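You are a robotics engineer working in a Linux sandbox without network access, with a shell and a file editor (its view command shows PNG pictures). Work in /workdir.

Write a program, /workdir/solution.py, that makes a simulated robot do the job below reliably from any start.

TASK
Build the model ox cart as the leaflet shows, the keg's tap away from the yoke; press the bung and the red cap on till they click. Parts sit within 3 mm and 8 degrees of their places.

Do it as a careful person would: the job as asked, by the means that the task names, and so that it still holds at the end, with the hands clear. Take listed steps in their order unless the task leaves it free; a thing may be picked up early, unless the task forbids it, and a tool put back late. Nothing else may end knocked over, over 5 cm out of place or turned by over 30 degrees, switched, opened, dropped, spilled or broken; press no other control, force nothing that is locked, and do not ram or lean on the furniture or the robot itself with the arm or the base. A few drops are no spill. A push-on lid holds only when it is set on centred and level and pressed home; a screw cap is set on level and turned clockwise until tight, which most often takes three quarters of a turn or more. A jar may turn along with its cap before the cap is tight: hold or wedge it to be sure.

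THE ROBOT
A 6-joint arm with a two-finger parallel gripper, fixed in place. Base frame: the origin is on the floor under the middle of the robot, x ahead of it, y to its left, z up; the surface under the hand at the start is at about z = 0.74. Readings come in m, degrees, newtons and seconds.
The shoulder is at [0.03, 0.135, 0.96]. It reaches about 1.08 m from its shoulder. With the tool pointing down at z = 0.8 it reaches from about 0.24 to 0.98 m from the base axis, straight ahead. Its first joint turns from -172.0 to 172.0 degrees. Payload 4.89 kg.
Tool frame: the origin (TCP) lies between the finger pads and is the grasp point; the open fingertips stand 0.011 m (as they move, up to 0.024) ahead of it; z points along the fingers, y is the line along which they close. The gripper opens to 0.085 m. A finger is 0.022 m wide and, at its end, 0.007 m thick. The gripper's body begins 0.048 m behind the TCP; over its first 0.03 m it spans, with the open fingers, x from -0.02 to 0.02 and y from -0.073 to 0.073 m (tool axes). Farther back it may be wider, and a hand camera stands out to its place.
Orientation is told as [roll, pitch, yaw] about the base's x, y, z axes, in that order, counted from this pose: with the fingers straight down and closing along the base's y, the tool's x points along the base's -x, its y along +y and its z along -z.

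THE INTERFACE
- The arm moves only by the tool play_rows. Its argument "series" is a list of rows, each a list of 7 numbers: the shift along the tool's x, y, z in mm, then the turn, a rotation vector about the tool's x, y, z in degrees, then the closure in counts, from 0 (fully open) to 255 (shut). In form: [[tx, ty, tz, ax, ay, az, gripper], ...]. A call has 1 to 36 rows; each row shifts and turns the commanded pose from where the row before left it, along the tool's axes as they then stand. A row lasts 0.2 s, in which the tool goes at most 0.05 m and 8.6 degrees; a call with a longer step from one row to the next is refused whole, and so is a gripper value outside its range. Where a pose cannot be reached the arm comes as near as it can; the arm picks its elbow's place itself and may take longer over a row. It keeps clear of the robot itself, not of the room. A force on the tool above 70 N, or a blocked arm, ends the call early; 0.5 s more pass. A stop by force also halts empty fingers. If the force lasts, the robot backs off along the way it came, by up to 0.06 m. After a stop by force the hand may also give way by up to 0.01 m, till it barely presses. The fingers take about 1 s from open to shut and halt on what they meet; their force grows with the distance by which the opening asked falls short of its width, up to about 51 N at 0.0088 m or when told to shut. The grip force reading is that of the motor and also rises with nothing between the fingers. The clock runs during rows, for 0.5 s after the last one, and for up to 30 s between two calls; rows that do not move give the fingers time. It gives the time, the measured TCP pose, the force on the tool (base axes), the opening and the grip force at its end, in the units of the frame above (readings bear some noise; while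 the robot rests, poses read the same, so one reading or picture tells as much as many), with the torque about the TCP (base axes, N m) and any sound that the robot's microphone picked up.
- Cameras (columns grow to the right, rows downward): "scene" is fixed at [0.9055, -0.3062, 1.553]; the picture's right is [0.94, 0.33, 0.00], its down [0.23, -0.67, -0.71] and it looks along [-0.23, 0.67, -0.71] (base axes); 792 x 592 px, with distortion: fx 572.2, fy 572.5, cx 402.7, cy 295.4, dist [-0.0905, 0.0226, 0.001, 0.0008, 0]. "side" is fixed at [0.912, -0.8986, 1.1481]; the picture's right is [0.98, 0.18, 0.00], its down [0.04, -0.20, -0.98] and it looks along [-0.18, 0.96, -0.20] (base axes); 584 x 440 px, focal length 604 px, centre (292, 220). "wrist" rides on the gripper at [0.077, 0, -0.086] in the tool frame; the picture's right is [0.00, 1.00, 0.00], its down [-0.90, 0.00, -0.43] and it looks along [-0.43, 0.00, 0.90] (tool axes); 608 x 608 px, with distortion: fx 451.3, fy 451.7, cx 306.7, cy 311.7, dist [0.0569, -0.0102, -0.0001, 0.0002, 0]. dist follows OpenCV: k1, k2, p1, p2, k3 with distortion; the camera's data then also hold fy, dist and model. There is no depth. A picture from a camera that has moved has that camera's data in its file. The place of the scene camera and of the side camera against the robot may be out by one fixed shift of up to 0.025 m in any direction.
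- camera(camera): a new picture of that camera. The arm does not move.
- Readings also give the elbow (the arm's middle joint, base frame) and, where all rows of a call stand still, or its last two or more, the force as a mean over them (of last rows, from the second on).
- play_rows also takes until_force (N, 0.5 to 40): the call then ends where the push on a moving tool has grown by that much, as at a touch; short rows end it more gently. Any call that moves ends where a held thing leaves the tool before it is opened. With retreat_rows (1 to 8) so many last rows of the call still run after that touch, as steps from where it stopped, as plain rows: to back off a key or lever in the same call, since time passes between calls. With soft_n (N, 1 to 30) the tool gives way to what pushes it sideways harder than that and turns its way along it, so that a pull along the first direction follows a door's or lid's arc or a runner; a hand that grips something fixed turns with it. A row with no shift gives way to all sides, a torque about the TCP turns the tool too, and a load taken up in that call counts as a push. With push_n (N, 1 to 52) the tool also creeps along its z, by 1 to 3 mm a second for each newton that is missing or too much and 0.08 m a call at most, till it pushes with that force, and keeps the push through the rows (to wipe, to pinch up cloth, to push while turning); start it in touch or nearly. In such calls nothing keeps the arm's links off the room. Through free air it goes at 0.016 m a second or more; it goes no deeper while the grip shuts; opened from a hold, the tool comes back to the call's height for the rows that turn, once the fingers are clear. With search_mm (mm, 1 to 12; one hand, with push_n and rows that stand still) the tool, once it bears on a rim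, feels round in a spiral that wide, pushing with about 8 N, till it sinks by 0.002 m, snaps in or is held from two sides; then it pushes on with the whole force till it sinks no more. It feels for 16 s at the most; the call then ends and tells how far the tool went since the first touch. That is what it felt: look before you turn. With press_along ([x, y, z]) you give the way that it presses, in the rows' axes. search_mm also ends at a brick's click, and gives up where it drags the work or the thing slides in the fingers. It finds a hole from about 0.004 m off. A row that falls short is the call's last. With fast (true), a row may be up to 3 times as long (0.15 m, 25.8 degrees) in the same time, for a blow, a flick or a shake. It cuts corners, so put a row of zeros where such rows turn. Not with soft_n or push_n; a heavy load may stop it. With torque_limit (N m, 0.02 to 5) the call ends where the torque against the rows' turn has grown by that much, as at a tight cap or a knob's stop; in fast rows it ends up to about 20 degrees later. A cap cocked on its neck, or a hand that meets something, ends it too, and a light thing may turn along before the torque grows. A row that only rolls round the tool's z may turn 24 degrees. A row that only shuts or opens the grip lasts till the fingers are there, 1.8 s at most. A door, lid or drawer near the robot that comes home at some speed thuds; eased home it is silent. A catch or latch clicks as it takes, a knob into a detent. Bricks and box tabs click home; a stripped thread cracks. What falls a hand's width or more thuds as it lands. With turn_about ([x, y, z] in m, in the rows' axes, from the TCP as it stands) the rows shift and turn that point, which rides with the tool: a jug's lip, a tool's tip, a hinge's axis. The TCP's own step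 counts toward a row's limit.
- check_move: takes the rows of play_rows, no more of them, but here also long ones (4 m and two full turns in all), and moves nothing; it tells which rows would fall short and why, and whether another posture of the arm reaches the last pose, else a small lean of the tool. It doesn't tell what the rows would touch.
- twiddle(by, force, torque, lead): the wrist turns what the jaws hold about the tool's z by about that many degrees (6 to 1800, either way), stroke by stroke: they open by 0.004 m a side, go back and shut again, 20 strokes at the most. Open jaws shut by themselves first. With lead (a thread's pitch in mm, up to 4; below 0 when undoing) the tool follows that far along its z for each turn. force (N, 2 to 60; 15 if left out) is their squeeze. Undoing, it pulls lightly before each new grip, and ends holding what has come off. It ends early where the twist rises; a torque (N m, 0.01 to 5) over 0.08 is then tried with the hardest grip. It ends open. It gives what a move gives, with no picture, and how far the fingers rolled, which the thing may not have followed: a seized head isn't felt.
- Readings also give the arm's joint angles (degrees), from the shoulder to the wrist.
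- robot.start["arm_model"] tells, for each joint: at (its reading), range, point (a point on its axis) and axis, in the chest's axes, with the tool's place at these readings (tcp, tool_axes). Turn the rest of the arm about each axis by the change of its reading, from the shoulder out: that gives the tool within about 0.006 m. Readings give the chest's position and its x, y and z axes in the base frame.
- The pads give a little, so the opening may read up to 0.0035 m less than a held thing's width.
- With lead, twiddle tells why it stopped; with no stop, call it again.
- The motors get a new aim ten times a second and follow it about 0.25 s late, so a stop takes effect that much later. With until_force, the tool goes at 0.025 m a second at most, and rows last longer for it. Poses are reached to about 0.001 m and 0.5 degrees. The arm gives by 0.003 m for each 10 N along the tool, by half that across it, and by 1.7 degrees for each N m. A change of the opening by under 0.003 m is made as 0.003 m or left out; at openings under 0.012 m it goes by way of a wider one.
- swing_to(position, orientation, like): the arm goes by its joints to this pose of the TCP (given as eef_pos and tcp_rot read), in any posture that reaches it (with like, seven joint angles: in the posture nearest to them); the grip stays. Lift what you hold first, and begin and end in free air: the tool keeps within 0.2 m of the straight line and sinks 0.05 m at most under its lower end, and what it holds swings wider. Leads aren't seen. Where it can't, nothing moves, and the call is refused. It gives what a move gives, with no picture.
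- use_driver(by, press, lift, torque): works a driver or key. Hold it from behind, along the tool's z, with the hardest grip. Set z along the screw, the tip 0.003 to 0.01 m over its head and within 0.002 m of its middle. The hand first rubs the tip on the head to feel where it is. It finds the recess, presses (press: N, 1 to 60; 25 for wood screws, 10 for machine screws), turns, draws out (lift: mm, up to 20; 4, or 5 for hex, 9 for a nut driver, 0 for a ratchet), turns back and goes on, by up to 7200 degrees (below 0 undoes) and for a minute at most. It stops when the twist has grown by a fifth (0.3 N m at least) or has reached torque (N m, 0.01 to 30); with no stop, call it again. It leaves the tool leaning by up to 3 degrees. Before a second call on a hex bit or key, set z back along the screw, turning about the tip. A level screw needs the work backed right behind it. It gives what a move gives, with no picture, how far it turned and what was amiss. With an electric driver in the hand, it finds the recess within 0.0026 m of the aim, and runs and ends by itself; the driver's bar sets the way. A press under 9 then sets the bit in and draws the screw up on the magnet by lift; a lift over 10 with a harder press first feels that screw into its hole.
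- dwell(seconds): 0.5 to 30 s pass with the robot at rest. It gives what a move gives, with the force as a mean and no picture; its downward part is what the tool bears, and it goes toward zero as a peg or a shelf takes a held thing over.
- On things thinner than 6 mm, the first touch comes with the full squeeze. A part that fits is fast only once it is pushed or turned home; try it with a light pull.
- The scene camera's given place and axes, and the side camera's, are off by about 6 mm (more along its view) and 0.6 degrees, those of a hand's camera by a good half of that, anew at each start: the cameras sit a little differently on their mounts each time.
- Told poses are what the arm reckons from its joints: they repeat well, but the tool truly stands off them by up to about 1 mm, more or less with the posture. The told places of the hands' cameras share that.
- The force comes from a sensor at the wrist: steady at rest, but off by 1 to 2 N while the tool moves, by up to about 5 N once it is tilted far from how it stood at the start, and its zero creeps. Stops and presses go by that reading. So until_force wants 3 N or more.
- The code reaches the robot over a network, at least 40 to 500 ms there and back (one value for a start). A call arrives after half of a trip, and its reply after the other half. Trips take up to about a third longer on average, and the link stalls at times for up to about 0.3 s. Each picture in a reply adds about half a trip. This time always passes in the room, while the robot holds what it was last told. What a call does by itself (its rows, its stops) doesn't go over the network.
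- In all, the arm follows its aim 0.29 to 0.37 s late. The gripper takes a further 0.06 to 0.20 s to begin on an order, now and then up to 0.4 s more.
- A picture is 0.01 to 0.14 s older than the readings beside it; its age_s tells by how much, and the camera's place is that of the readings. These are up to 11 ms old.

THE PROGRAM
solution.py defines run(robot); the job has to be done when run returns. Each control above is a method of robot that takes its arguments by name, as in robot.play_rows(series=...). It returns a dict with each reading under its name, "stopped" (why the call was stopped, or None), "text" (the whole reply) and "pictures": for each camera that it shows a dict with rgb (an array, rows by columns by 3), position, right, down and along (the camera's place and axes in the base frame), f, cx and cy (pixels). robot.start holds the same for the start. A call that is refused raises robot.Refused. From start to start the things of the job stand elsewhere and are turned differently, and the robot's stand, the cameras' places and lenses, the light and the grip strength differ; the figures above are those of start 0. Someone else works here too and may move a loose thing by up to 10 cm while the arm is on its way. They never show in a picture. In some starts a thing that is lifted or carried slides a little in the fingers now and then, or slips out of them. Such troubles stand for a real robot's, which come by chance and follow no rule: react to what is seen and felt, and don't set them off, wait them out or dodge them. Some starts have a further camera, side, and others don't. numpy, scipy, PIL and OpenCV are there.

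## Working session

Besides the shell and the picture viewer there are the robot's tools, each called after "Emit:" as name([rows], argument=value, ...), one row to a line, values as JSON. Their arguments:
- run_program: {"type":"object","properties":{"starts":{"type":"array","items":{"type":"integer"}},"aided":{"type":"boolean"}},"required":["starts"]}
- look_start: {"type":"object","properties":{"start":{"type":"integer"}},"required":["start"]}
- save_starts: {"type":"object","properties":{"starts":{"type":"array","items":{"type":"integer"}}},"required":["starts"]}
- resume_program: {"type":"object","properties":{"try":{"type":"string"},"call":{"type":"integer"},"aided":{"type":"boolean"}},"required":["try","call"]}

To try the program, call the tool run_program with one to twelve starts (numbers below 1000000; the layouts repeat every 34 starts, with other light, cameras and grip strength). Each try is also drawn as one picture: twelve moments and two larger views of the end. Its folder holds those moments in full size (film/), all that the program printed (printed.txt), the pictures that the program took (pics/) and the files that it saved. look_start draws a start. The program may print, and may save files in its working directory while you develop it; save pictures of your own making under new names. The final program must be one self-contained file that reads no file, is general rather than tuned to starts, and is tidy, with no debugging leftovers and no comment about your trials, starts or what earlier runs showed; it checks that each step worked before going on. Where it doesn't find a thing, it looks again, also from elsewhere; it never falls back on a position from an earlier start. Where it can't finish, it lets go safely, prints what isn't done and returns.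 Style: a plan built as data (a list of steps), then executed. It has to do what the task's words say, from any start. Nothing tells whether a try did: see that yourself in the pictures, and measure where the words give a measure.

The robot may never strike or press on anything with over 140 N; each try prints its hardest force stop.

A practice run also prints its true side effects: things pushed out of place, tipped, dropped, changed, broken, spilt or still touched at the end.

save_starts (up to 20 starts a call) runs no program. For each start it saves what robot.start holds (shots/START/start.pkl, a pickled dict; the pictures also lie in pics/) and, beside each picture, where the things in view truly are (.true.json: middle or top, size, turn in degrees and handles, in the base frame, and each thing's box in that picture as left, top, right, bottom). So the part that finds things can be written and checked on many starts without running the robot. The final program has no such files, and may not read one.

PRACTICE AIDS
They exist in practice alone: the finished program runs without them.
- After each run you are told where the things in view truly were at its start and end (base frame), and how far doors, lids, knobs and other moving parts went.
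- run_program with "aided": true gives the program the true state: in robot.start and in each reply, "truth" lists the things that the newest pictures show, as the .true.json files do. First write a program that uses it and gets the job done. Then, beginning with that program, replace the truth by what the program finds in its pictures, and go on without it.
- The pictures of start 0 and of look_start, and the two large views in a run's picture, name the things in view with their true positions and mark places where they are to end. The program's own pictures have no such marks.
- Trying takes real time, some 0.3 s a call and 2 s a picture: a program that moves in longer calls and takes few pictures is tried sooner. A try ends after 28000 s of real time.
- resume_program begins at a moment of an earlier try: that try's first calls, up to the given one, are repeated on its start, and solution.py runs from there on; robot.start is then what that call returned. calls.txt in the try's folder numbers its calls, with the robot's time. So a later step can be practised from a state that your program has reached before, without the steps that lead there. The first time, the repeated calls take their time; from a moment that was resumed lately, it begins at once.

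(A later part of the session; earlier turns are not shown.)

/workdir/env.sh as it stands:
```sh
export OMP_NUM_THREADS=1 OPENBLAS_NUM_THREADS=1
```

Emit:
run_program(starts=[19,23,16,25,27,28,30,31], aided=true)

```text
start 19: the program ran to its end; ended at 1625 s after 618 calls; force stops 0; side effects: none; picture: runs/022_start19/film.png
truly, at the start (base frame, m): cart frame middle [0.431, 0.516, 0.803], turned -142.0 degrees; cart wheel middle [0.185, 0.59, 0.805], turned -36.0 degrees; linchpin middle [0.326, 0.702, 0.746], turned 178.0 degrees; cart wheel middle [0.23, 0.651, 0.805], turned -36.0 degrees; linchpin middle [0.253, 0.733, 0.746], turned -169.0 degrees; stake middle [0.302, 0.902, 0.799], turned -8.0 degrees; stake middle [0.352, 0.895, 0.799], turned -8.0 degrees; stake middle [0.401, 0.888, 0.799], turned -8.0 degrees; stake middle [0.296, 0.852, 0.799], turned -8.0 degrees; stake middle [0.345, 0.845, 0.799], turned -8.0 degrees; stake middle [0.395, 0.838, 0.799], turned -8.0 degrees; keg saddle middle [0.661, 0.506, 0.747], turned -116.0 degrees; keg saddle middle [0.702, 0.52, 0.756], turned -143.0 degrees; little keg middle [0.616, 0.456, 0.768], turned 164.0 degrees; yoke middle [0.814, 0.246, 0.788], turned -49.0 degrees; bung middle [0.852, 0.2, 0.749], turned 66.0 degrees
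truly, at the end (base frame, m): cart frame middle [0.43, 0.516, 0.803], turned -142.0 degrees; cart wheel middle [0.507, 0.492, 0.817], turned 38.0 degrees; linchpin middle [0.408, 0.616, 0.825], turned -6.0 degrees; cart wheel middle [0.424, 0.597, 0.817], turned 39.0 degrees; linchpin middle [0.524, 0.472, 0.825], turned -125.0 degrees; stake middle [0.441, 0.473, 0.875], turned 113.0 degrees; stake middle [0.39, 0.537, 0.875], turned -157.0 degrees; stake middle [0.491, 0.513, 0.875], turned 53.0 degrees; stake middle [0.44, 0.576, 0.875], turned -52.0 degrees; stake middle [0.541, 0.551, 0.875], turned -128.0 degrees; stake middle [0.491, 0.616, 0.875], turned 38.0 degrees; keg saddle middle [0.488, 0.562, 0.849], turned -142.0 degrees; keg saddle middle [0.444, 0.527, 0.849], turned -142.0 degrees; little keg middle [0.475, 0.552, 0.88], turned -141.0 degrees; yoke middle [0.324, 0.432, 0.84], turned -141.0 degrees; bung middle [0.466, 0.545, 0.913], turned -67.0 degrees
fit bung: the fingers did not get hold of the bung
check cart: the keg is out of place
The ox cart is built.

start 23: the program ran to its end; ended at 1243 s after 462 calls; force stops 0; side effects: none; picture: runs/022_start23/film.png
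truly, at the start (base frame, m): cart frame middle [0.633, 0.453, 0.803], turned -45.0 degrees; cart wheel middle [0.333, 0.567, 0.805], turned -25.0 degrees; linchpin middle [0.486, 0.573, 0.746], turned 122.0 degrees; cart wheel middle [0.365, 0.636, 0.805], turned -25.0 degrees; linchpin middle [0.599, 0.785, 0.746], turned 132.0 degrees; stake middle [0.39, 0.797, 0.799], turned -39.0 degrees; stake middle [0.429, 0.766, 0.799], turned -39.0 degrees; stake middle [0.468, 0.735, 0.799], turned -39.0 degrees; stake middle [0.359, 0.758, 0.799], turned -39.0 degrees; stake middle [0.398, 0.727, 0.799], turned -39.0 degrees; stake middle [0.437, 0.696, 0.799], turned -39.0 degrees; keg saddle middle [1.019, 0.112, 0.756], turned 131.0 degrees; keg saddle middle [0.722, 0.2, 0.747], turned -6.0 degrees; little keg middle [0.851, 0.34, 0.788], turned 85.0 degrees; yoke middle [0.937, 0.166, 0.788], turned -45.0 degrees; bung middle [1.028, 0.201, 0.749], turned -56.0 degrees
truly, at the end (base frame, m): cart frame middle [0.633, 0.453, 0.803], turned -45.0 degrees; cart wheel middle [0.554, 0.437, 0.817], turned 135.0 degrees; linchpin middle [0.666, 0.55, 0.825], turned -30.0 degrees; cart wheel middle [0.648, 0.532, 0.817], turned -45.0 degrees; linchpin middle [0.536, 0.419, 0.825], turned 125.0 degrees; stake middle [0.526, 0.501, 0.875], turned -30.0 degrees; stake middle [0.617, 0.411, 0.875], turned -57.0 degrees; stake middle [0.63, 0.514, 0.875], turned 77.0 degrees; stake middle [0.572, 0.456, 0.875], turned 45.0 degrees; stake middle [0.584, 0.558, 0.875], turned -30.0 degrees; stake middle [0.675, 0.469, 0.875], turned -30.0 degrees; keg saddle middle [0.581, 0.505, 0.849], turned -45.0 degrees; keg saddle middle [0.621, 0.465, 0.849], turned 135.0 degrees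; little keg middle [0.593, 0.493, 0.88], turned -45.0 degrees; yoke middle [0.729, 0.358, 0.84], turned -45.0 degrees; bung middle [0.601, 0.485, 0.913], turned -151.0 degrees
The ox cart is built.

start 16: the program ran to its end; ended at 1063 s after 426 calls; force stops 0; side effects: none; picture: runs/022_start16/film.png
truly, at the start (base frame, m): cart frame middle [0.562, 0.384, 0.803], turned -36.0 degrees; cart wheel middle [0.291, 0.496, 0.805], turned -48.0 degrees; linchpin middle [0.257, 0.384, 0.746], turned -157.0 degrees; cart wheel middle [0.347, 0.547, 0.805], turned -48.0 degrees; linchpin middle [0.511, 0.628, 0.746], turned 43.0 degrees; stake middle [0.363, 0.752, 0.799], turned -58.0 degrees; stake middle [0.39, 0.71, 0.799], turned -58.0 degrees; stake middle [0.416, 0.667, 0.799], turned -58.0 degrees; stake middle [0.321, 0.726, 0.799], turned -58.0 degrees; stake middle [0.347, 0.683, 0.799], turned -58.0 degrees; stake middle [0.374, 0.641, 0.799], turned -58.0 degrees; keg saddle middle [0.853, -0.021, 0.747], turned 57.0 degrees; keg saddle middle [0.39, 0.312, 0.756], turned -98.0 degrees; little keg middle [0.796, 0.278, 0.786], turned -124.0 degrees; yoke middle [0.907, 0.098, 0.788], turned -33.0 degrees; bung middle [0.66, 0.097, 0.749], turned 19.0 degrees
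truly, at the end (base frame, m): cart frame middle [0.562, 0.384, 0.803], turned -36.0 degrees; cart wheel middle [0.486, 0.357, 0.817], turned 143.0 degrees; linchpin middle [0.471, 0.337, 0.825], turned 172.0 degrees; cart wheel middle [0.566, 0.465, 0.817], turned 143.0 degrees; stake middle [0.45, 0.416, 0.875], turned -21.0 degrees; stake middle [0.553, 0.34, 0.875], turned -21.0 degrees; stake middle [0.602, 0.406, 0.875], turned -22.0 degrees; stake middle [0.501, 0.378, 0.875], turned 53.0 degrees; stake middle [0.499, 0.482, 0.875], turned -22.0 degrees; stake middle [0.55, 0.443, 0.875], turned 53.0 degrees; keg saddle middle [0.504, 0.428, 0.849], turned 144.0 degrees; keg saddle middle [0.548, 0.394, 0.849], turned -36.0 degrees; little keg middle [0.516, 0.418, 0.88], turned -37.0 degrees; yoke middle [0.671, 0.304, 0.84], turned -36.0 degrees; bung middle [0.525, 0.411, 0.913], turned 54.0 degrees; yoke cap middle [0.671, 0.304, 0.868], turned -134.0 degrees
The ox cart is built.

start 25: the program ran to its end; ended at 986 s after 390 calls; force stops 0; side effects: none; picture: runs/022_start25/film.png
truly, at the start (base frame, m): cart frame middle [0.577, 0.522, 0.803], turned -48.0 degrees; cart wheel middle [0.296, 0.608, 0.805], turned -45.0 degrees; linchpin middle [0.418, 0.433, 0.746], turned -162.0 degrees; cart wheel middle [0.349, 0.662, 0.805], turned -45.0 degrees; linchpin middle [0.591, 0.707, 0.746], turned 31.0 degrees; stake middle [0.376, 0.87, 0.799], turned -8.0 degrees; stake middle [0.426, 0.864, 0.799], turned -8.0 degrees; stake middle [0.475, 0.857, 0.799], turned -8.0 degrees; stake middle [0.369, 0.821, 0.799], turned -8.0 degrees; stake middle [0.419, 0.814, 0.799], turned -8.0 degrees; stake middle [0.469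, 0.808, 0.799], turned -8.0 degrees; keg saddle middle [0.877, 0.414, 0.756], turned 74.0 degrees; keg saddle middle [0.64, 0.209, 0.756], turned 143.0 degrees; little keg middle [0.798, 0.376, 0.787], turned -45.0 degrees; yoke middle [0.866, 0.237, 0.788], turned -45.0 degrees; bung middle [0.616, 0.272, 0.749], turned -59.0 degrees
truly, at the end (base frame, m): cart frame middle [0.577, 0.522, 0.803], turned -48.0 degrees; cart wheel middle [0.497, 0.511, 0.817], turned -49.0 degrees; linchpin middle [0.479, 0.495, 0.825], turned 161.0 degrees; cart wheel middle [0.597, 0.6, 0.817], turned -48.0 degrees; linchpin middle [0.616, 0.616, 0.825], turned 12.0 degrees; stake middle [0.559, 0.481, 0.875], turned -18.0 degrees; stake middle [0.517, 0.529, 0.875], turned 132.0 degrees; stake middle [0.621, 0.535, 0.875], turned -48.0 degrees; stake middle [0.474, 0.576, 0.875], turned -33.0 degrees; stake middle [0.578, 0.583, 0.875], turned 42.0 degrees; stake middle [0.535, 0.63, 0.875], turned 56.0 degrees; keg saddle middle [0.529, 0.576, 0.849], turned 132.0 degrees; keg saddle middle [0.565, 0.535, 0.849], turned 132.0 degrees; little keg middle [0.539, 0.565, 0.88], turned -48.0 degrees; yoke middle [0.667, 0.421, 0.84], turned -48.0 degrees; bung middle [0.547, 0.556, 0.913], turned -47.0 degrees
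The ox cart is built.

start 27: the program ran to its end; ended at 1224 s after 527 calls; force stops 0; side effects: none; picture: runs/022_start27/film.png
truly, at the start (base frame, m): cart frame middle [0.528, 0.417, 0.803], turned 17.0 degrees; cart wheel middle [0.258, 0.528, 0.805], turned -52.0 degrees; linchpin middle [0.152, 0.598, 0.746], turned 130.0 degrees; cart wheel middle [0.318, 0.575, 0.805], turned -52.0 degrees; linchpin middle [0.346, 0.696, 0.746], turned 18.0 degrees; stake middle [0.378, 0.871, 0.799], turned -57.0 degrees; stake middle [0.405, 0.829, 0.799], turned -57.0 degrees; stake middle [0.432, 0.787, 0.799], turned -57.0 degrees; stake middle [0.336, 0.844, 0.799], turned -57.0 degrees; stake middle [0.363, 0.802, 0.799], turned -57.0 degrees; stake middle [0.39, 0.76, 0.799], turned -57.0 degrees; keg saddle middle [0.604, 0.127, 0.756], turned -2.0 degrees; keg saddle middle [0.848, 0.048, 0.756], turned 156.0 degrees; little keg middle [0.798, 0.305, 0.787], turned -45.0 degrees; yoke middle [0.866, 0.166, 0.788], turned -45.0 degrees; bung middle [0.917, 0.277, 0.749], turned 80.0 degrees
truly, at the end (base frame, m): cart frame middle [0.528, 0.421, 0.803], turned 17.0 degrees; cart wheel middle [0.505, 0.343, 0.817], turned 18.0 degrees; linchpin middle [0.512, 0.322, 0.825], turned -178.0 degrees; cart wheel middle [0.465, 0.472, 0.817], turned 17.0 degrees; linchpin middle [0.459, 0.495, 0.825], turned 2.0 degrees; stake middle [0.436, 0.351, 0.875], turned 92.0 degrees; stake middle [0.497, 0.369, 0.875], turned -73.0 degrees; stake middle [0.558, 0.388, 0.875], turned 32.0 degrees; stake middle [0.412, 0.429, 0.875], turned 32.0 degrees; stake middle [0.473, 0.448, 0.875], turned 107.0 degrees; stake middle [0.534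, 0.466, 0.875], turned 32.0 degrees; keg saddle middle [0.512, 0.417, 0.849], turned 18.0 degrees; keg saddle middle [0.458, 0.4, 0.849], turned 18.0 degrees; little keg middle [0.474, 0.405, 0.88], turned 18.0 degrees; yoke middle [0.656, 0.461, 0.84], turned 17.0 degrees; bung middle [0.486, 0.409, 0.913], turned 63.0 degrees
fit pin: the pin did not come along
press bung: the bung is not where it was
fit bung: the keg is not where it was
fit bung: the keg is not where it was
The ox cart is built.

start 28: the program ran to its end; ended at 1109 s after 455 calls; force stops 0; side effects: none; picture: runs/022_start28/film.png
truly, at the start (base frame, m): cart frame middle [0.488, 0.372, 0.803], turned -48.0 degrees; cart wheel middle [0.192, 0.508, 0.805], turned -74.0 degrees; linchpin middle [0.256, 0.379, 0.746], turned -160.0 degrees; cart wheel middle [0.265, 0.529, 0.805], turned -74.0 degrees; linchpin middle [0.392, 0.212, 0.746], turned 106.0 degrees; stake middle [0.413, 0.781, 0.799], turned -52.0 degrees; stake middle [0.443, 0.741, 0.799], turned -52.0 degrees; stake middle [0.474, 0.702, 0.799], turned -52.0 degrees; stake middle [0.373, 0.75, 0.799], turned -52.0 degrees; stake middle [0.404, 0.711, 0.799], turned -52.0 degrees; stake middle [0.434, 0.671, 0.799], turned -52.0 degrees; keg saddle middle [0.819, 0.001, 0.756], turned 179.0 degrees; keg saddle middle [0.62, 0.117, 0.756], turned 59.0 degrees; little keg middle [0.656, 0.187, 0.786], turned -55.0 degrees; yoke middle [0.795, 0.095, 0.788], turned -45.0 degrees; bung middle [0.82, 0.232, 0.749], turned 174.0 degrees
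truly, at the end (base frame, m): cart frame middle [0.489, 0.373, 0.803], turned -48.0 degrees; cart wheel middle [0.409, 0.362, 0.817], turned 132.0 degrees; linchpin middle [0.527, 0.468, 0.825], turned -16.0 degrees; cart wheel middle [0.509, 0.451, 0.817], turned -48.0 degrees; linchpin middle [0.392, 0.345, 0.825], turned 42.0 degrees; stake middle [0.429, 0.379, 0.875], turned 42.0 degrees; stake middle [0.471, 0.331, 0.875], turned -33.0 degrees; stake middle [0.446, 0.481, 0.875], turned -33.0 degrees; stake middle [0.386, 0.426, 0.875], turned -33.0 degrees; stake middle [0.489, 0.434, 0.875], turned 42.0 degrees; stake middle [0.533, 0.386, 0.875], turned -34.0 degrees; keg saddle middle [0.44, 0.428, 0.849], turned 132.0 degrees; keg saddle middle [0.478, 0.386, 0.849], turned -48.0 degrees; little keg middle [0.451, 0.415, 0.88], turned -48.0 degrees; yoke middle [0.579, 0.272, 0.84], turned -48.0 degrees; bung middle [0.459, 0.406, 0.913], turned -123.0 degrees
check cart: the keg is out of place
The ox cart is built.

start 30: the program ran to its end; ended at 1298 s after 467 calls; force stops 1, the hardest at 70 N; side effects: none; picture: runs/022_start30/film.png
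truly, at the start (base frame, m): cart frame middle [0.504, 0.402, 0.803], turned 152.0 degrees; cart wheel middle [0.22, 0.543, 0.805], turned -59.0 degrees; linchpin middle [0.615, 0.589, 0.746], turned -45.0 degrees; cart wheel middle [0.285, 0.582, 0.805], turned -59.0 degrees; linchpin middle [0.658, 0.63, 0.746], turned -165.0 degrees; stake middle [0.325, 0.785, 0.799], turned -49.0 degrees; stake middle [0.358, 0.748, 0.799], turned -49.0 degrees; stake middle [0.392, 0.71, 0.799], turned -49.0 degrees; stake middle [0.288, 0.752, 0.799], turned -49.0 degrees; stake middle [0.321, 0.715, 0.799], turned -49.0 degrees; stake middle [0.354, 0.677, 0.799], turned -49.0 degrees; keg saddle middle [0.898, 0.106, 0.756], turned 9.0 degrees; keg saddle middle [0.883, 0.275, 0.756], turned -141.0 degrees; little keg middle [0.762, 0.27, 0.787], turned -45.0 degrees; yoke middle [0.831, 0.131, 0.788], turned -45.0 degrees; bung middle [0.92, 0.196, 0.749], turned -48.0 degrees
truly, at the end (base frame, m): cart frame middle [0.504, 0.402, 0.803], turned 152.0 degrees; cart wheel middle [0.512, 0.321, 0.817], turned -28.0 degrees; linchpin middle [0.587, 0.462, 0.825], turned -13.0 degrees; cart wheel middle [0.575, 0.44, 0.817], turned -28.0 degrees; linchpin middle [0.502, 0.3, 0.825], turned -13.0 degrees; stake middle [0.467, 0.375, 0.875], turned 167.0 degrees; stake middle [0.581, 0.315, 0.875], turned 168.0 degrees; stake middle [0.563, 0.417, 0.875], turned -118.0 degrees; stake middle [0.525, 0.345, 0.875], turned -117.0 degrees; stake middle [0.506, 0.448, 0.875], turned -178.0 degrees; stake middle [0.619, 0.387, 0.875], turned 167.0 degrees; keg saddle middle [0.52, 0.394, 0.849], turned -28.0 degrees; keg saddle middle [0.569, 0.368, 0.849], turned -28.0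 degrees; little keg middle [0.556, 0.376, 0.88], turned 152.0 degrees; yoke middle [0.385, 0.465, 0.84], turned 152.0 degrees; bung middle [0.545, 0.382, 0.913], turned -102.0 degrees
fit pin: the fingers did not get hold of the pin
The ox cart is built.

start 31: the program ran to its end; ended at 1102 s after 385 calls; force stops 0; side effects: none; picture: runs/022_start31/film.png
truly, at the start (base frame, m): cart frame middle [0.65, 0.424, 0.803], turned -45.0 degrees; cart wheel middle [0.394, 0.51, 0.805], turned -15.0 degrees; linchpin middle [0.648, 0.648, 0.746], turned 51.0 degrees; cart wheel middle [0.415, 0.583, 0.805], turned -15.0 degrees; linchpin middle [0.566, 0.292, 0.746], turned -10.0 degrees; stake middle [0.428, 0.81, 0.799], turned -48.0 degrees; stake middle [0.461, 0.773, 0.799], turned -48.0 degrees; stake middle [0.495, 0.736, 0.799], turned -48.0 degrees; stake middle [0.391, 0.777, 0.799], turned -48.0 degrees; stake middle [0.424, 0.74, 0.799], turned -48.0 degrees; stake middle [0.458, 0.703, 0.799], turned -48.0 degrees; keg saddle middle [0.981, 0.057, 0.756], turned -38.0 degrees; keg saddle middle [0.899, 0.409, 0.756], turned -140.0 degrees; little keg middle [0.888, 0.278, 0.787], turned -46.0 degrees; yoke middle [0.954, 0.138, 0.788], turned -46.0 degrees; bung middle [0.769, 0.116, 0.749], turned 85.0 degrees
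truly, at the end (base frame, m): cart frame middle [0.65, 0.424, 0.803], turned -45.0 degrees; cart wheel middle [0.571, 0.408, 0.817], turned -45.0 degrees; linchpin middle [0.683, 0.52, 0.825], turned -49.0 degrees; cart wheel middle [0.666, 0.504, 0.817], turned 135.0 degrees; linchpin middle [0.555, 0.391, 0.825], turned 135.0 degrees; stake middle [0.544, 0.472, 0.875], turned -30.0 degrees; stake middle [0.635, 0.382, 0.875], turned -30.0 degrees; stake middle [0.648, 0.485, 0.875], turned 45.0 degrees; stake middle [0.59, 0.427, 0.875], turned 45.0 degrees; stake middle [0.602, 0.531, 0.875], turned -30.0 degrees; stake middle [0.692, 0.44, 0.875], turned -30.0 degrees; keg saddle middle [0.598, 0.476, 0.849], turned 135.0 degrees; keg saddle middle [0.639, 0.436, 0.849], turned -45.0 degrees; little keg middle [0.61, 0.465, 0.88], turned -45.0 degrees; yoke middle [0.746, 0.329, 0.84], turned -45.0 degrees; bung middle [0.618, 0.456, 0.913], turned 49.0 degrees
The ox cart is built.
```

```bash
cd /workdir && . ./env.sh; cat score.py | head -80; python score.py 22; for s in 19 23 16 25 27 28 30 31; do echo == $s; grep "PRINT\|nudge\|TEXT" runs/022_start$s/log.txt | cut -c1-220; done
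```

```text
from rv import *
WANT={'cart wheel':[(-45,67,78),(-45,-67,78)],'linchpin':[(-45,91.8,84.8),(-45,-91.8,84.8)],'keg saddle':[(-73,0,109),(-17,0,109)],'little keg':[(-56.9,0,140)],'bung':[(-45,0,173)],'stake':[(x,y,135.5) for x,y in STAKE_HOLES],'yoke':[(135.4,0,100.5)],'yoke cap':[(135.4,0,128)]}
def score(run):
    n=max(int(f[:-4]) for f in os.listdir(run+'/mine')); tr=pic(run,n)['truth']
    if not tr: return ''
    fr=[t for t in tr if t['name']=='cart frame']
    if not fr: return 'no frame'
    F=pose(1000*np.array(fr[0]['centre'])*(1,1,0)+TABLE*Z,turn(Z,fr[0]['yaw'])); out={}
    e=events(run)[-1]; mine=[T for k,T,h in e['things'] if k=='frame'][0]
    if angle(mine[:3,0],F[:3,0])<1: F[:3,:3]=turn(Z,bearing(mine[:3,0]))
    for t in tr:
        if t['name'] in WANT:
            p=apply(inv(F),1000*np.array(t['centre'])); d=np.linalg.norm(np.array(WANT[t['name']])-p,axis=1).min()
            out.setdefault(t['name'].split()[-1],[]).append((d,t.get('tilt',0)))
    return ' '.join(f"{k}{len(v)}:{max(d for d,_ in v):.1f}/{max(a for _,a in v)}" for k,v in out.items())
if __name__=='__main__':
    for run in sorted(glob.glob(f'/workdir/runs/{int(sys.argv[1]):03d}_start*')): print(run[14:],score(run))
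022_start16 wheel2:1.1/90 linchpin2:0.7/6 stake6:0.9/0 saddle2:0.9/0 keg1:0.3/0 yoke1:0.7/0 bung1:0.8/0
022_start19 wheel2:1.2/90 linchpin2:1.7/5 stake6:1.3/0 saddle2:1.0/0 keg1:0.8/0 yoke1:0.5/0 bung1:1.3/0
022_start23 wheel2:1.1/90 linchpin2:0.7/4 stake6:1.2/0 saddle2:0.6/0 keg1:0.4/0 yoke1:0.7/0 bung1:0.3/0
022_start25 wheel2:1.0/90 linchpin2:0.8/5 stake6:1.0/0 saddle2:0.8/0 keg1:0.5/0 yoke1:0.5/0 bung1:0.4/0
022_start27 wheel2:1.2/90 linchpin2:2.0/6 stake6:1.5/0 saddle2:1.0/0 keg1:0.9/0 yoke1:1.5/0 bung1:1.6/0
022_start28 wheel2:1.1/90 linchpin2:1.4/5 stake6:1.0/0 saddle2:0.7/0 keg1:0.3/0 yoke1:0.8/0 bung1:0.5/0
022_start30 wheel2:1.3/90 linchpin2:1.3/6 stake6:1.2/0 saddle2:1.0/0 keg1:1.9/0 yoke1:0.9/0 bung1:1.7/0
022_start31 wheel2:1.4/90 linchpin2:1.7/4 stake6:1.2/0 saddle2:1.0/0 keg1:0.9/0 yoke1:0.8/0 bung1:0.3/0
== 19
[376 p94 1273s] PRINT fit bung: the fingers did not get hold of the bung
[421 p102 1375s]   TEXT None ['heard: snap'] [-3.1, -2.1, 42.6]
[439 p109 1413s] PRINT check cart: the keg is out of place
[606 p146 1930s]   TEXT stopped in row 11: the force on the tool changed by as much as was asked; the commanded pose now lies on the row's line, as far along as the tool got ['heard: snap'] [1.1, -1.3, -2.1]
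[618 p150 1968s] PRINT The ox cart is built.
== 23
[259 p68 1004s] nudge bung [457.95 100.17   9.97]
[266 p68 1026s]   nudged True [489.82 -18.31  10.25] 0.0 35
[311 p77 1154s]   TEXT None ['heard: snap'] [-1.5, -1.3, 14.8]
[449 p106 1486s]   TEXT None ['heard: snap'] [-2.2, -1.6, 16.2]
[462 p110 1535s] PRINT The ox cart is built.
== 16
[272 p69 893s]   TEXT None ['heard: snap'] [1.8, 0.0, 16.6]
[413 p98 1242s]   TEXT None ['heard: snap'] [-2.3, -2.0, 8.5]
[426 p102 1270s] PRINT The ox cart is built.
== 25
[238 p62 913s]   TEXT None ['heard: snap'] [3.2, -1.0, 11.7]
[377 p91 1266s]   TEXT None ['heard: snap'] [0.7, 2.4, 13.4]
[390 p95 1298s] PRINT The ox cart is built.
== 27
[90 p30 430s]   TEXT stopped in row 7: the held thing left the tool; the commanded pose is now the measured one [] [-0.9, -4.5, 0.3]
[90 p30 430s] PRINT fit pin: the pin did not come along
[259 p69 874s] PRINT press bung: the bung is not where it was
[275 p73 916s] PRINT fit bung: the keg is not where it was
[303 p81 979s] PRINT fit bung: the keg is not where it was
[377 p104 1137s]   TEXT None ['heard: snap'] [-2.3, -0.3, 42.6]
[514 p133 1440s]   TEXT stopped in row 10: the force on the tool changed by as much as was asked; the commanded pose now lies on the row's line, as far along as the tool got ['heard: snap'] [-0.9, -0.5, 0.8]
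[527 p137 1484s] PRINT The ox cart is built.
== 28
[265 p67 952s]   TEXT None ['heard: snap'] [-5.7, -6.3, 44.9]
[283 p74 993s] PRINT check cart: the keg is out of place
[443 p109 1360s]   TEXT None ['heard: snap'] [-0.5, 1.1, 9.9]
[455 p113 1387s] PRINT The ox cart is built.
== 30
[125 p37 553s] PRINT fit pin: the fingers did not get hold of the pin
[299 p74 1073s]   TEXT stopped in row 3: the force on the tool passed its limit at 70 N (the readings are from after the stop); the commanded pose is now the measured one ['heard: snap', 'stops so far: 1, the hardest at 
[300 p74 1076s]   TEXT None ['stops so far: 1, the hardest at 70 N'] [0.2, 0.0, -0.7]
[301 p74 1078s]   TEXT None ['stops so far: 1, the hardest at 70 N'] [0.3, 0.1, -0.4]
[302 p74 1081s]   TEXT None ['stops so far: 1, the hardest at 70 N'] [0.7, 1.2, -0.2]
[303 p74 1082s]   TEXT None ['stops so far: 1, the hardest at 70 N'] [0.7, 1.3, -0.3]
[305 p75 1087s]   TEXT None ['stops so far: 1, the hardest at 70 N'] [-0.6, -1.2, 0.3]
[307 p76 1095s]   TEXT None ['stops so far: 1, the hardest at 70 N'] [0.1, 0.3, -0.8]
[308 p76 1096s]   TEXT None ['stops so far: 1, the hardest at 70 N'] [0.9, 0.6, -1.0]
[310 p77 1104s]   TEXT None ['stops so far: 1, the hardest at 70 N'] [0.2, -1.0, -0.4]
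[311 p77 1107s]   TEXT None ['stops so far: 1, the hardest at 70 N'] [-0.4, -1.0, -0.1]
[313 p78 1118s]   TEXT None ['stops so far: 1, the hardest at 70 N'] [0.4, -0.4, -0.2]
[314 p78 1120s]   TEXT None ['stops so far: 1, the hardest at 70 N'] [0.5, 0.1, -0.4]
[315 p78 1122s]   TEXT None ['stops so far: 1, the hardest at 70 N'] [0.0, -0.3, 0.0]
[317 p79 1125s]   TEXT None ['stops so far: 1, the hardest at 70 N'] [0.1, -0.3, -0.2]
[318 p79 1126s]   TEXT None ['stops so far: 1, the hardest at 70 N'] [0.4, 0.0, 0.3]
[319 p79 1129s]   TEXT None ['stops so far: 1, the hardest at 70 N'] [0.6, -0.2, -0.1]
[320 p79 1132s]   TEXT None ['stops so far: 1, the hardest at 70 N'] [0.6, -0.1, 0.1]
[321 p79 1136s]   TEXT None ['stops so far: 1, the hardest at 70 N'] [0.5, 0.1, -0.5]
[322 p79 1146s]   TEXT None ['stops so far: 1, the hardest at 70 N'] [0.5, 0.0, -0.1]
[323 p79 1148s]   TEXT None ['stops so far: 1, the hardest at 70 N'] [0.8, 0.3, -0.2]
[324 p79 1152s]   TEXT None ['stops so far: 1, the hardest at 70 N'] [0.6, -0.1, -0.1]
[326 p80 1155s]   TEXT None ['stops so far: 1, the hardest at 70 N'] [0.2, 0.1, 0.0]
[327 p80 1160s]   TEXT None ['stops so far: 1, the hardest at 70 N'] [0.0, -0.6, 3.8]
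[328 p80 1163s]   TEXT None ['stops so far: 1, the hardest at 70 N'] [0.2, 0.0, -0.1]
[329 p80 1165s]   TEXT None ['stops so far: 1, the hardest at 70 N'] [0.6, 0.2, -0.6]
[331 p81 1173s]   TEXT None ['stops so far: 1, the hardest at 70 N'] [0.7, 0.1, -0.2]
[332 p81 1175s]   TEXT None ['stops so far: 1, the hardest at 70 N'] [0.7, -0.1, 0.1]
[333 p81 1177s]   TEXT None ['stops so far: 1, the hardest at 70 N'] [0.4, -0.1, 0.2]
[335 p82 1180s]   TEXT None ['stops so far: 1, the hardest at 70 N'] [0.4, 0.1, -0.4]
[336 p82 1183s]   TEXT None ['stops so far: 1, the hardest at 70 N'] [0.6, -0.2, -0.1]
[337 p82 1185s]   TEXT None ['stops so far: 1, the hardest at 70 N'] [0.7, -0.3, -0.4]
[338 p82 1188s]   TEXT None ['stops so far: 1, the hardest at 70 N'] [0.0, 0.1, -0.3]
[339 p82 1193s]   TEXT None ['stops so far: 1, the hardest at 70 N'] [0.6, 0.0, -0.5]
[340 p82 1197s]   TEXT None ['stops so far: 1, the hardest at 70 N'] [0.5, 0.5, -0.5]
[342 p83 1200s]   TEXT None ['stops so far: 1, the hardest at 70 N'] [0.1, -0.3, -0.2]
[343 p83 1206s]   TEXT None ['stops so far: 1, the hardest at 70 N'] [-0.3, -0.6, 4.7]
[344 p83 1210s]   TEXT None ['stops so far: 1, the hardest at 70 N'] [0.7, -0.2, 0.2]
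[345 p83 1212s]   TEXT None ['stops so far: 1, the hardest at 70 N'] [0.6, 0.1, -0.3]
[347 p84 1218s]   TEXT None ['stops so far: 1, the hardest at 70 N'] [0.5, 0.0, -0.4]
[348 p84 1220s]   TEXT None ['stops so far: 1, the hardest at 70 N'] [0.0, 0.1, 0.5]
[350 p85 1222s]   TEXT None ['stops so far: 1, the hardest at 70 N'] [0.4, 0.0, 0.2]
[351 p85 1224s]   TEXT None ['stops so far: 1, the hardest at 70 N'] [0.8, 0.0, 0.2]
[352 p85 1226s]   TEXT None ['stops so far: 1, the hardest at 70 N'] [0.6, 0.0, 0.3]
[353 p85 1228s]   TEXT None ['stops so far: 1, the hardest at 70 N'] [0.9, -0.4, -0.5]
[354 p85 1235s]   TEXT None ['stops so far: 1, the hardest at 70 N'] [0.6, 0.0, 0.0]
[355 p85 1238s]   TEXT None ['stops so far: 1, the hardest at 70 N'] [0.4, -0.2, -0.1]
[356 p85 1240s]   TEXT None ['stops so far: 1, the hardest at 70 N'] [0.5, -0.1, 0.0]
[358 p86 1242s]   TEXT None ['stops so far: 1, the hardest at 70 N'] [0.5, -0.2, -0.1]
[359 p86 1245s]   TEXT None ['stops so far: 1, the hardest at 70 N'] [-0.2, -0.1, 3.1]
[360 p86 1248s]   TEXT None ['stops so far: 1, the hardest at 70 N'] [0.5, 0.2, 0.1]
[361 p86 1249s]   TEXT None ['stops so far: 1, the hardest at 70 N'] [0.8, 0.2, -0.4]
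[363 p87 1255s]   TEXT None ['stops so far: 1, the hardest at 70 N'] [0.5, -0.3, -0.2]
[364 p87 1256s]   TEXT None ['stops so far: 1, the hardest at 70 N'] [0.3, -0.6, 0.0]
[365 p87 1258s]   TEXT None ['stops so far: 1, the hardest at 70 N'] [0.8, 0.0, -0.1]
[367 p88 1260s]   TEXT None ['stops so far: 1, the hardest at 70 N'] [0.8, 0.1, -0.2]
[368 p88 1262s]   TEXT None ['stops so far: 1, the hardest at 70 N'] [0.6, 0.0, -0.1]
[369 p88 1263s]   TEXT None ['stops so far: 1, the hardest at 70 N'] [0.9, 0.2, -0.1]
[370 p88 1265s]   TEXT None ['stops so far: 1, the hardest at 70 N'] [0.6, 0.0, -0.3]
[371 p88 1272s]   TEXT None ['stops so far: 1, the hardest at 70 N'] [0.4, 0.1, 0.4]
[372 p88 1274s]   TEXT None ['stops so far: 1, the hardest at 70 N'] [0.5, 0.1, 0.1]
[373 p88 1278s]   TEXT None ['stops so far: 1, the hardest at 70 N'] [0.3, -0.1, 0.2]
[375 p89 1281s]   TEXT None ['stops so far: 1, the hardest at 70 N'] [0.5, 0.0, -0.1]
[376 p89 1284s]   TEXT None ['stops so far: 1, the hardest at 70 N'] [-0.7, -0.1, 7.6]
[377 p89 1287s]   TEXT None ['stops so far: 1, the hardest at 70 N'] [0.6, 0.0, 0.2]
[378 p89 1288s]   TEXT None ['stops so far: 1, the hardest at 70 N'] [0.4, 0.0, -0.2]
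[380 p90 1294s]   TEXT None ['stops so far: 1, the hardest at 70 N'] [0.9, 0.1, -0.4]
[381 p90 1295s]   TEXT None ['stops so far: 1, the hardest at 70 N'] [0.4, -0.1, 0.2]
[382 p90 1297s]   TEXT None ['stops so far: 1, the hardest at 70 N'] [0.9, -0.3, 0.4]
[384 p91 1299s]   TEXT None ['stops so far: 1, the hardest at 70 N'] [0.6, -0.1, 0.2]
[385 p91 1301s]   TEXT None ['stops so far: 1, the hardest at 70 N'] [0.6, 0.0, -0.1]
[386 p91 1302s]   TEXT None ['stops so far: 1, the hardest at 70 N'] [0.5, 0.0, -0.1]
[387 p91 1305s]   TEXT None ['stops so far: 1, the hardest at 70 N'] [0.6, -0.2, -0.2]
[388 p91 1309s]   TEXT None ['stops so far: 1, the hardest at 70 N'] [0.5, 0.8, 0.3]
[389 p91 1312s]   TEXT None ['stops so far: 1, the hardest at 70 N'] [0.3, -0.2, 0.2]
[391 p92 1315s]   TEXT None ['stops so far: 1, the hardest at 70 N'] [0.9, 0.1, -0.1]
[392 p92 1317s]   TEXT stopped in row 7: the force on the tool changed by as much as was asked; the commanded pose now lies on the row's line, as far along as the tool got ['stops so far: 1, the hardest at 70 N'] [0.9, 0
[393 p92 1320s]   TEXT None ['stops so far: 1, the hardest at 70 N'] [0.5, 0.0, -0.4]
[395 p93 1323s]   TEXT None ['stops so far: 1, the hardest at 70 N'] [0.5, -0.1, -0.1]
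[396 p93 1326s]   TEXT stopped in row 8: the force on the tool changed by as much as was asked; the commanded pose now lies on the row's line, as far along as the tool got ['stops so far: 1, the hardest at 70 N'] [0.3, 0
[397 p93 1328s]   TEXT None ['stops so far: 1, the hardest at 70 N'] [0.4, -0.3, -0.3]
[399 p94 1331s]   TEXT None ['stops so far: 1, the hardest at 70 N'] [0.5, 0.0, 0.0]
[400 p94 1335s]   TEXT None ['stops so far: 1, the hardest at 70 N'] [-0.2, -0.1, 5.0]
[401 p94 1338s]   TEXT None ['stops so far: 1, the hardest at 70 N'] [0.6, 0.0, 0.0]
[402 p94 1340s]   TEXT None ['stops so far: 1, the hardest at 70 N'] [0.6, 0.4, -0.6]
[404 p95 1344s]   TEXT None ['stops so far: 1, the hardest at 70 N'] [0.6, 0.6, 0.1]
[405 p95 1346s]   TEXT None ['stops so far: 1, the hardest at 70 N'] [0.3, 0.1, 0.5]
[407 p96 1348s]   TEXT None ['stops so far: 1, the hardest at 70 N'] [0.3, 0.1, 0.6]
[408 p96 1350s]   TEXT None ['stops so far: 1, the hardest at 70 N'] [0.4, -0.3, 0.0]
[409 p96 1352s]   TEXT None ['stops so far: 1, the hardest at 70 N'] [0.3, 0.1, 0.2]
[410 p96 1354s]   TEXT None ['stops so far: 1, the hardest at 70 N'] [0.7, 0.1, -0.4]
[411 p96 1361s]   TEXT None ['stops so far: 1, the hardest at 70 N'] [0.8, 0.1, -0.4]
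[412 p96 1363s]   TEXT None ['stops so far: 1, the hardest at 70 N'] [0.6, 0.2, -0.1]
[413 p96 1366s]   TEXT None ['stops so far: 1, the hardest at 70 N'] [0.7, 0.0, 0.0]
[415 p97 1369s]   TEXT None ['stops so far: 1, the hardest at 70 N'] [0.3, 0.0, -0.1]
[416 p97 1373s]   TEXT None ['stops so far: 1, the hardest at 70 N'] [-0.4, -1.0, 7.2]
[417 p97 1375s]   TEXT None ['stops so far: 1, the hardest at 70 N'] [0.7, -0.1, 0.2]
[418 p97 1377s]   TEXT None ['stops so far: 1, the hardest at 70 N'] [0.4, 0.0, -0.2]
[420 p98 1381s]   TEXT None ['stops so far: 1, the hardest at 70 N'] [0.2, 0.1, 0.1]
[421 p98 1385s]   TEXT None ['stops so far: 1, the hardest at 70 N'] [0.9, 0.6, 0.3]
[422 p98 1388s]   TEXT None ['stops so far: 1, the hardest at 70 N'] [1.2, 0.2, -0.3]
[423 p98 1390s]   TEXT None ['stops so far: 1, the hardest at 70 N'] [0.3, 0.1, 0.1]
[425 p99 1393s]   TEXT None ['stops so far: 1, the hardest at 70 N'] [0.6, 0.1, 0.2]
[426 p99 1397s]   TEXT None ['stops so far: 1, the hardest at 70 N'] [0.7, 0.5, 0.2]
[427 p99 1399s]   TEXT None ['stops so far: 1, the hardest at 70 N'] [0.8, 0.7, 0.4]
[428 p99 1403s]   TEXT None ['stops so far: 1, the hardest at 70 N'] [0.6, 0.0, -0.4]
[429 p99 1413s]   TEXT None ['stops so far: 1, the hardest at 70 N'] [1.2, 0.3, -0.1]
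[430 p99 1415s]   TEXT None ['stops so far: 1, the hardest at 70 N'] [0.7, 0.1, -0.5]
[431 p99 1421s]   TEXT None ['stops so far: 1, the hardest at 70 N'] [0.7, 0.2, -0.6]
[433 p100 1425s]   TEXT None ['stops so far: 1, the hardest at 70 N'] [1.0, 0.1, -0.3]
[434 p100 1432s]   TEXT None ['stops so far: 1, the hardest at 70 N'] [0.0, -1.0, 5.0]
[435 p100 1436s]   TEXT None ['stops so far: 1, the hardest at 70 N'] [0.7, -0.3, 0.2]
[436 p100 1438s]   TEXT None ['stops so far: 1, the hardest at 70 N'] [0.7, 0.5, 0.3]
[438 p101 1445s]   TEXT None ['stops so far: 1, the hardest at 70 N'] [0.4, 0.2, 0.1]
[439 p101 1447s]   TEXT None ['stops so far: 1, the hardest at 70 N'] [0.4, 0.2, 0.1]
[441 p102 1453s]   TEXT None ['stops so far: 1, the hardest at 70 N'] [1.1, 1.5, -0.7]
[443 p103 1461s]   TEXT None ['stops so far: 1, the hardest at 70 N'] [0.3, 0.3, 0.0]
[445 p104 1464s]   TEXT None ['stops so far: 1, the hardest at 70 N'] [0.3, 0.2, 0.1]
[446 p104 1465s]   TEXT None ['stops so far: 1, the hardest at 70 N'] [0.6, 0.3, 0.4]
[447 p104 1469s]   TEXT None ['stops so far: 1, the hardest at 70 N'] [0.3, 0.4, 0.0]
[448 p104 1471s]   TEXT None ['stops so far: 1, the hardest at 70 N'] [0.1, 0.2, 0.2]
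[449 p104 1476s]   TEXT None ['stops so far: 1, the hardest at 70 N'] [0.8, -0.2, -0.2]
[450 p104 1490s]   TEXT None ['stops so far: 1, the hardest at 70 N'] [0.4, -0.2, 0.2]
[451 p104 1495s]   TEXT None ['stops so far: 1, the hardest at 70 N'] [0.5, 0.1, 0.4]
[453 p105 1499s]   TEXT None ['stops so far: 1, the hardest at 70 N'] [0.9, 0.0, 0.4]
[454 p105 1507s]   TEXT None ['stops so far: 1, the hardest at 70 N'] [-0.4, -0.2, 8.1]
[455 p105 1514s]   TEXT None ['heard: snap', 'stops so far: 1, the hardest at 70 N'] [-1.0, -1.3, 11.8]
[456 p105 1521s]   TEXT None ['stops so far: 1, the hardest at 70 N'] [0.2, 0.0, 0.3]
[457 p105 1524s]   TEXT None ['stops so far: 1, the hardest at 70 N'] [0.6, 0.2, 0.3]
[458 p105 1527s]   TEXT None ['stops so far: 1, the hardest at 70 N'] [0.8, -0.3, -0.1]
[459 p105 1529s]   TEXT None ['stops so far: 1, the hardest at 70 N'] [0.5, 0.8, -0.9]
[460 p105 1531s]   TEXT None ['stops so far: 1, the hardest at 70 N'] [0.4, 0.8, -1.0]
[462 p106 1537s]   TEXT None ['stops so far: 1, the hardest at 70 N'] [0.8, 0.8, -0.3]
[464 p107 1542s]   TEXT None ['stops so far: 1, the hardest at 70 N'] [0.9, 1.6, -0.9]
[466 p108 1550s]   TEXT None ['stops so far: 1, the hardest at 70 N'] [0.0, -1.5, 0.7]
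[467 p109 1556s] PRINT The ox cart is built.
== 31
[234 p65 952s]   TEXT None ['heard: snap'] [0.3, -3.6, 19.8]
[372 p94 1298s]   TEXT None ['heard: snap'] [-2.7, 0.0, 8.7]
[385 p98 1332s] PRINT The ox cart is built.
```

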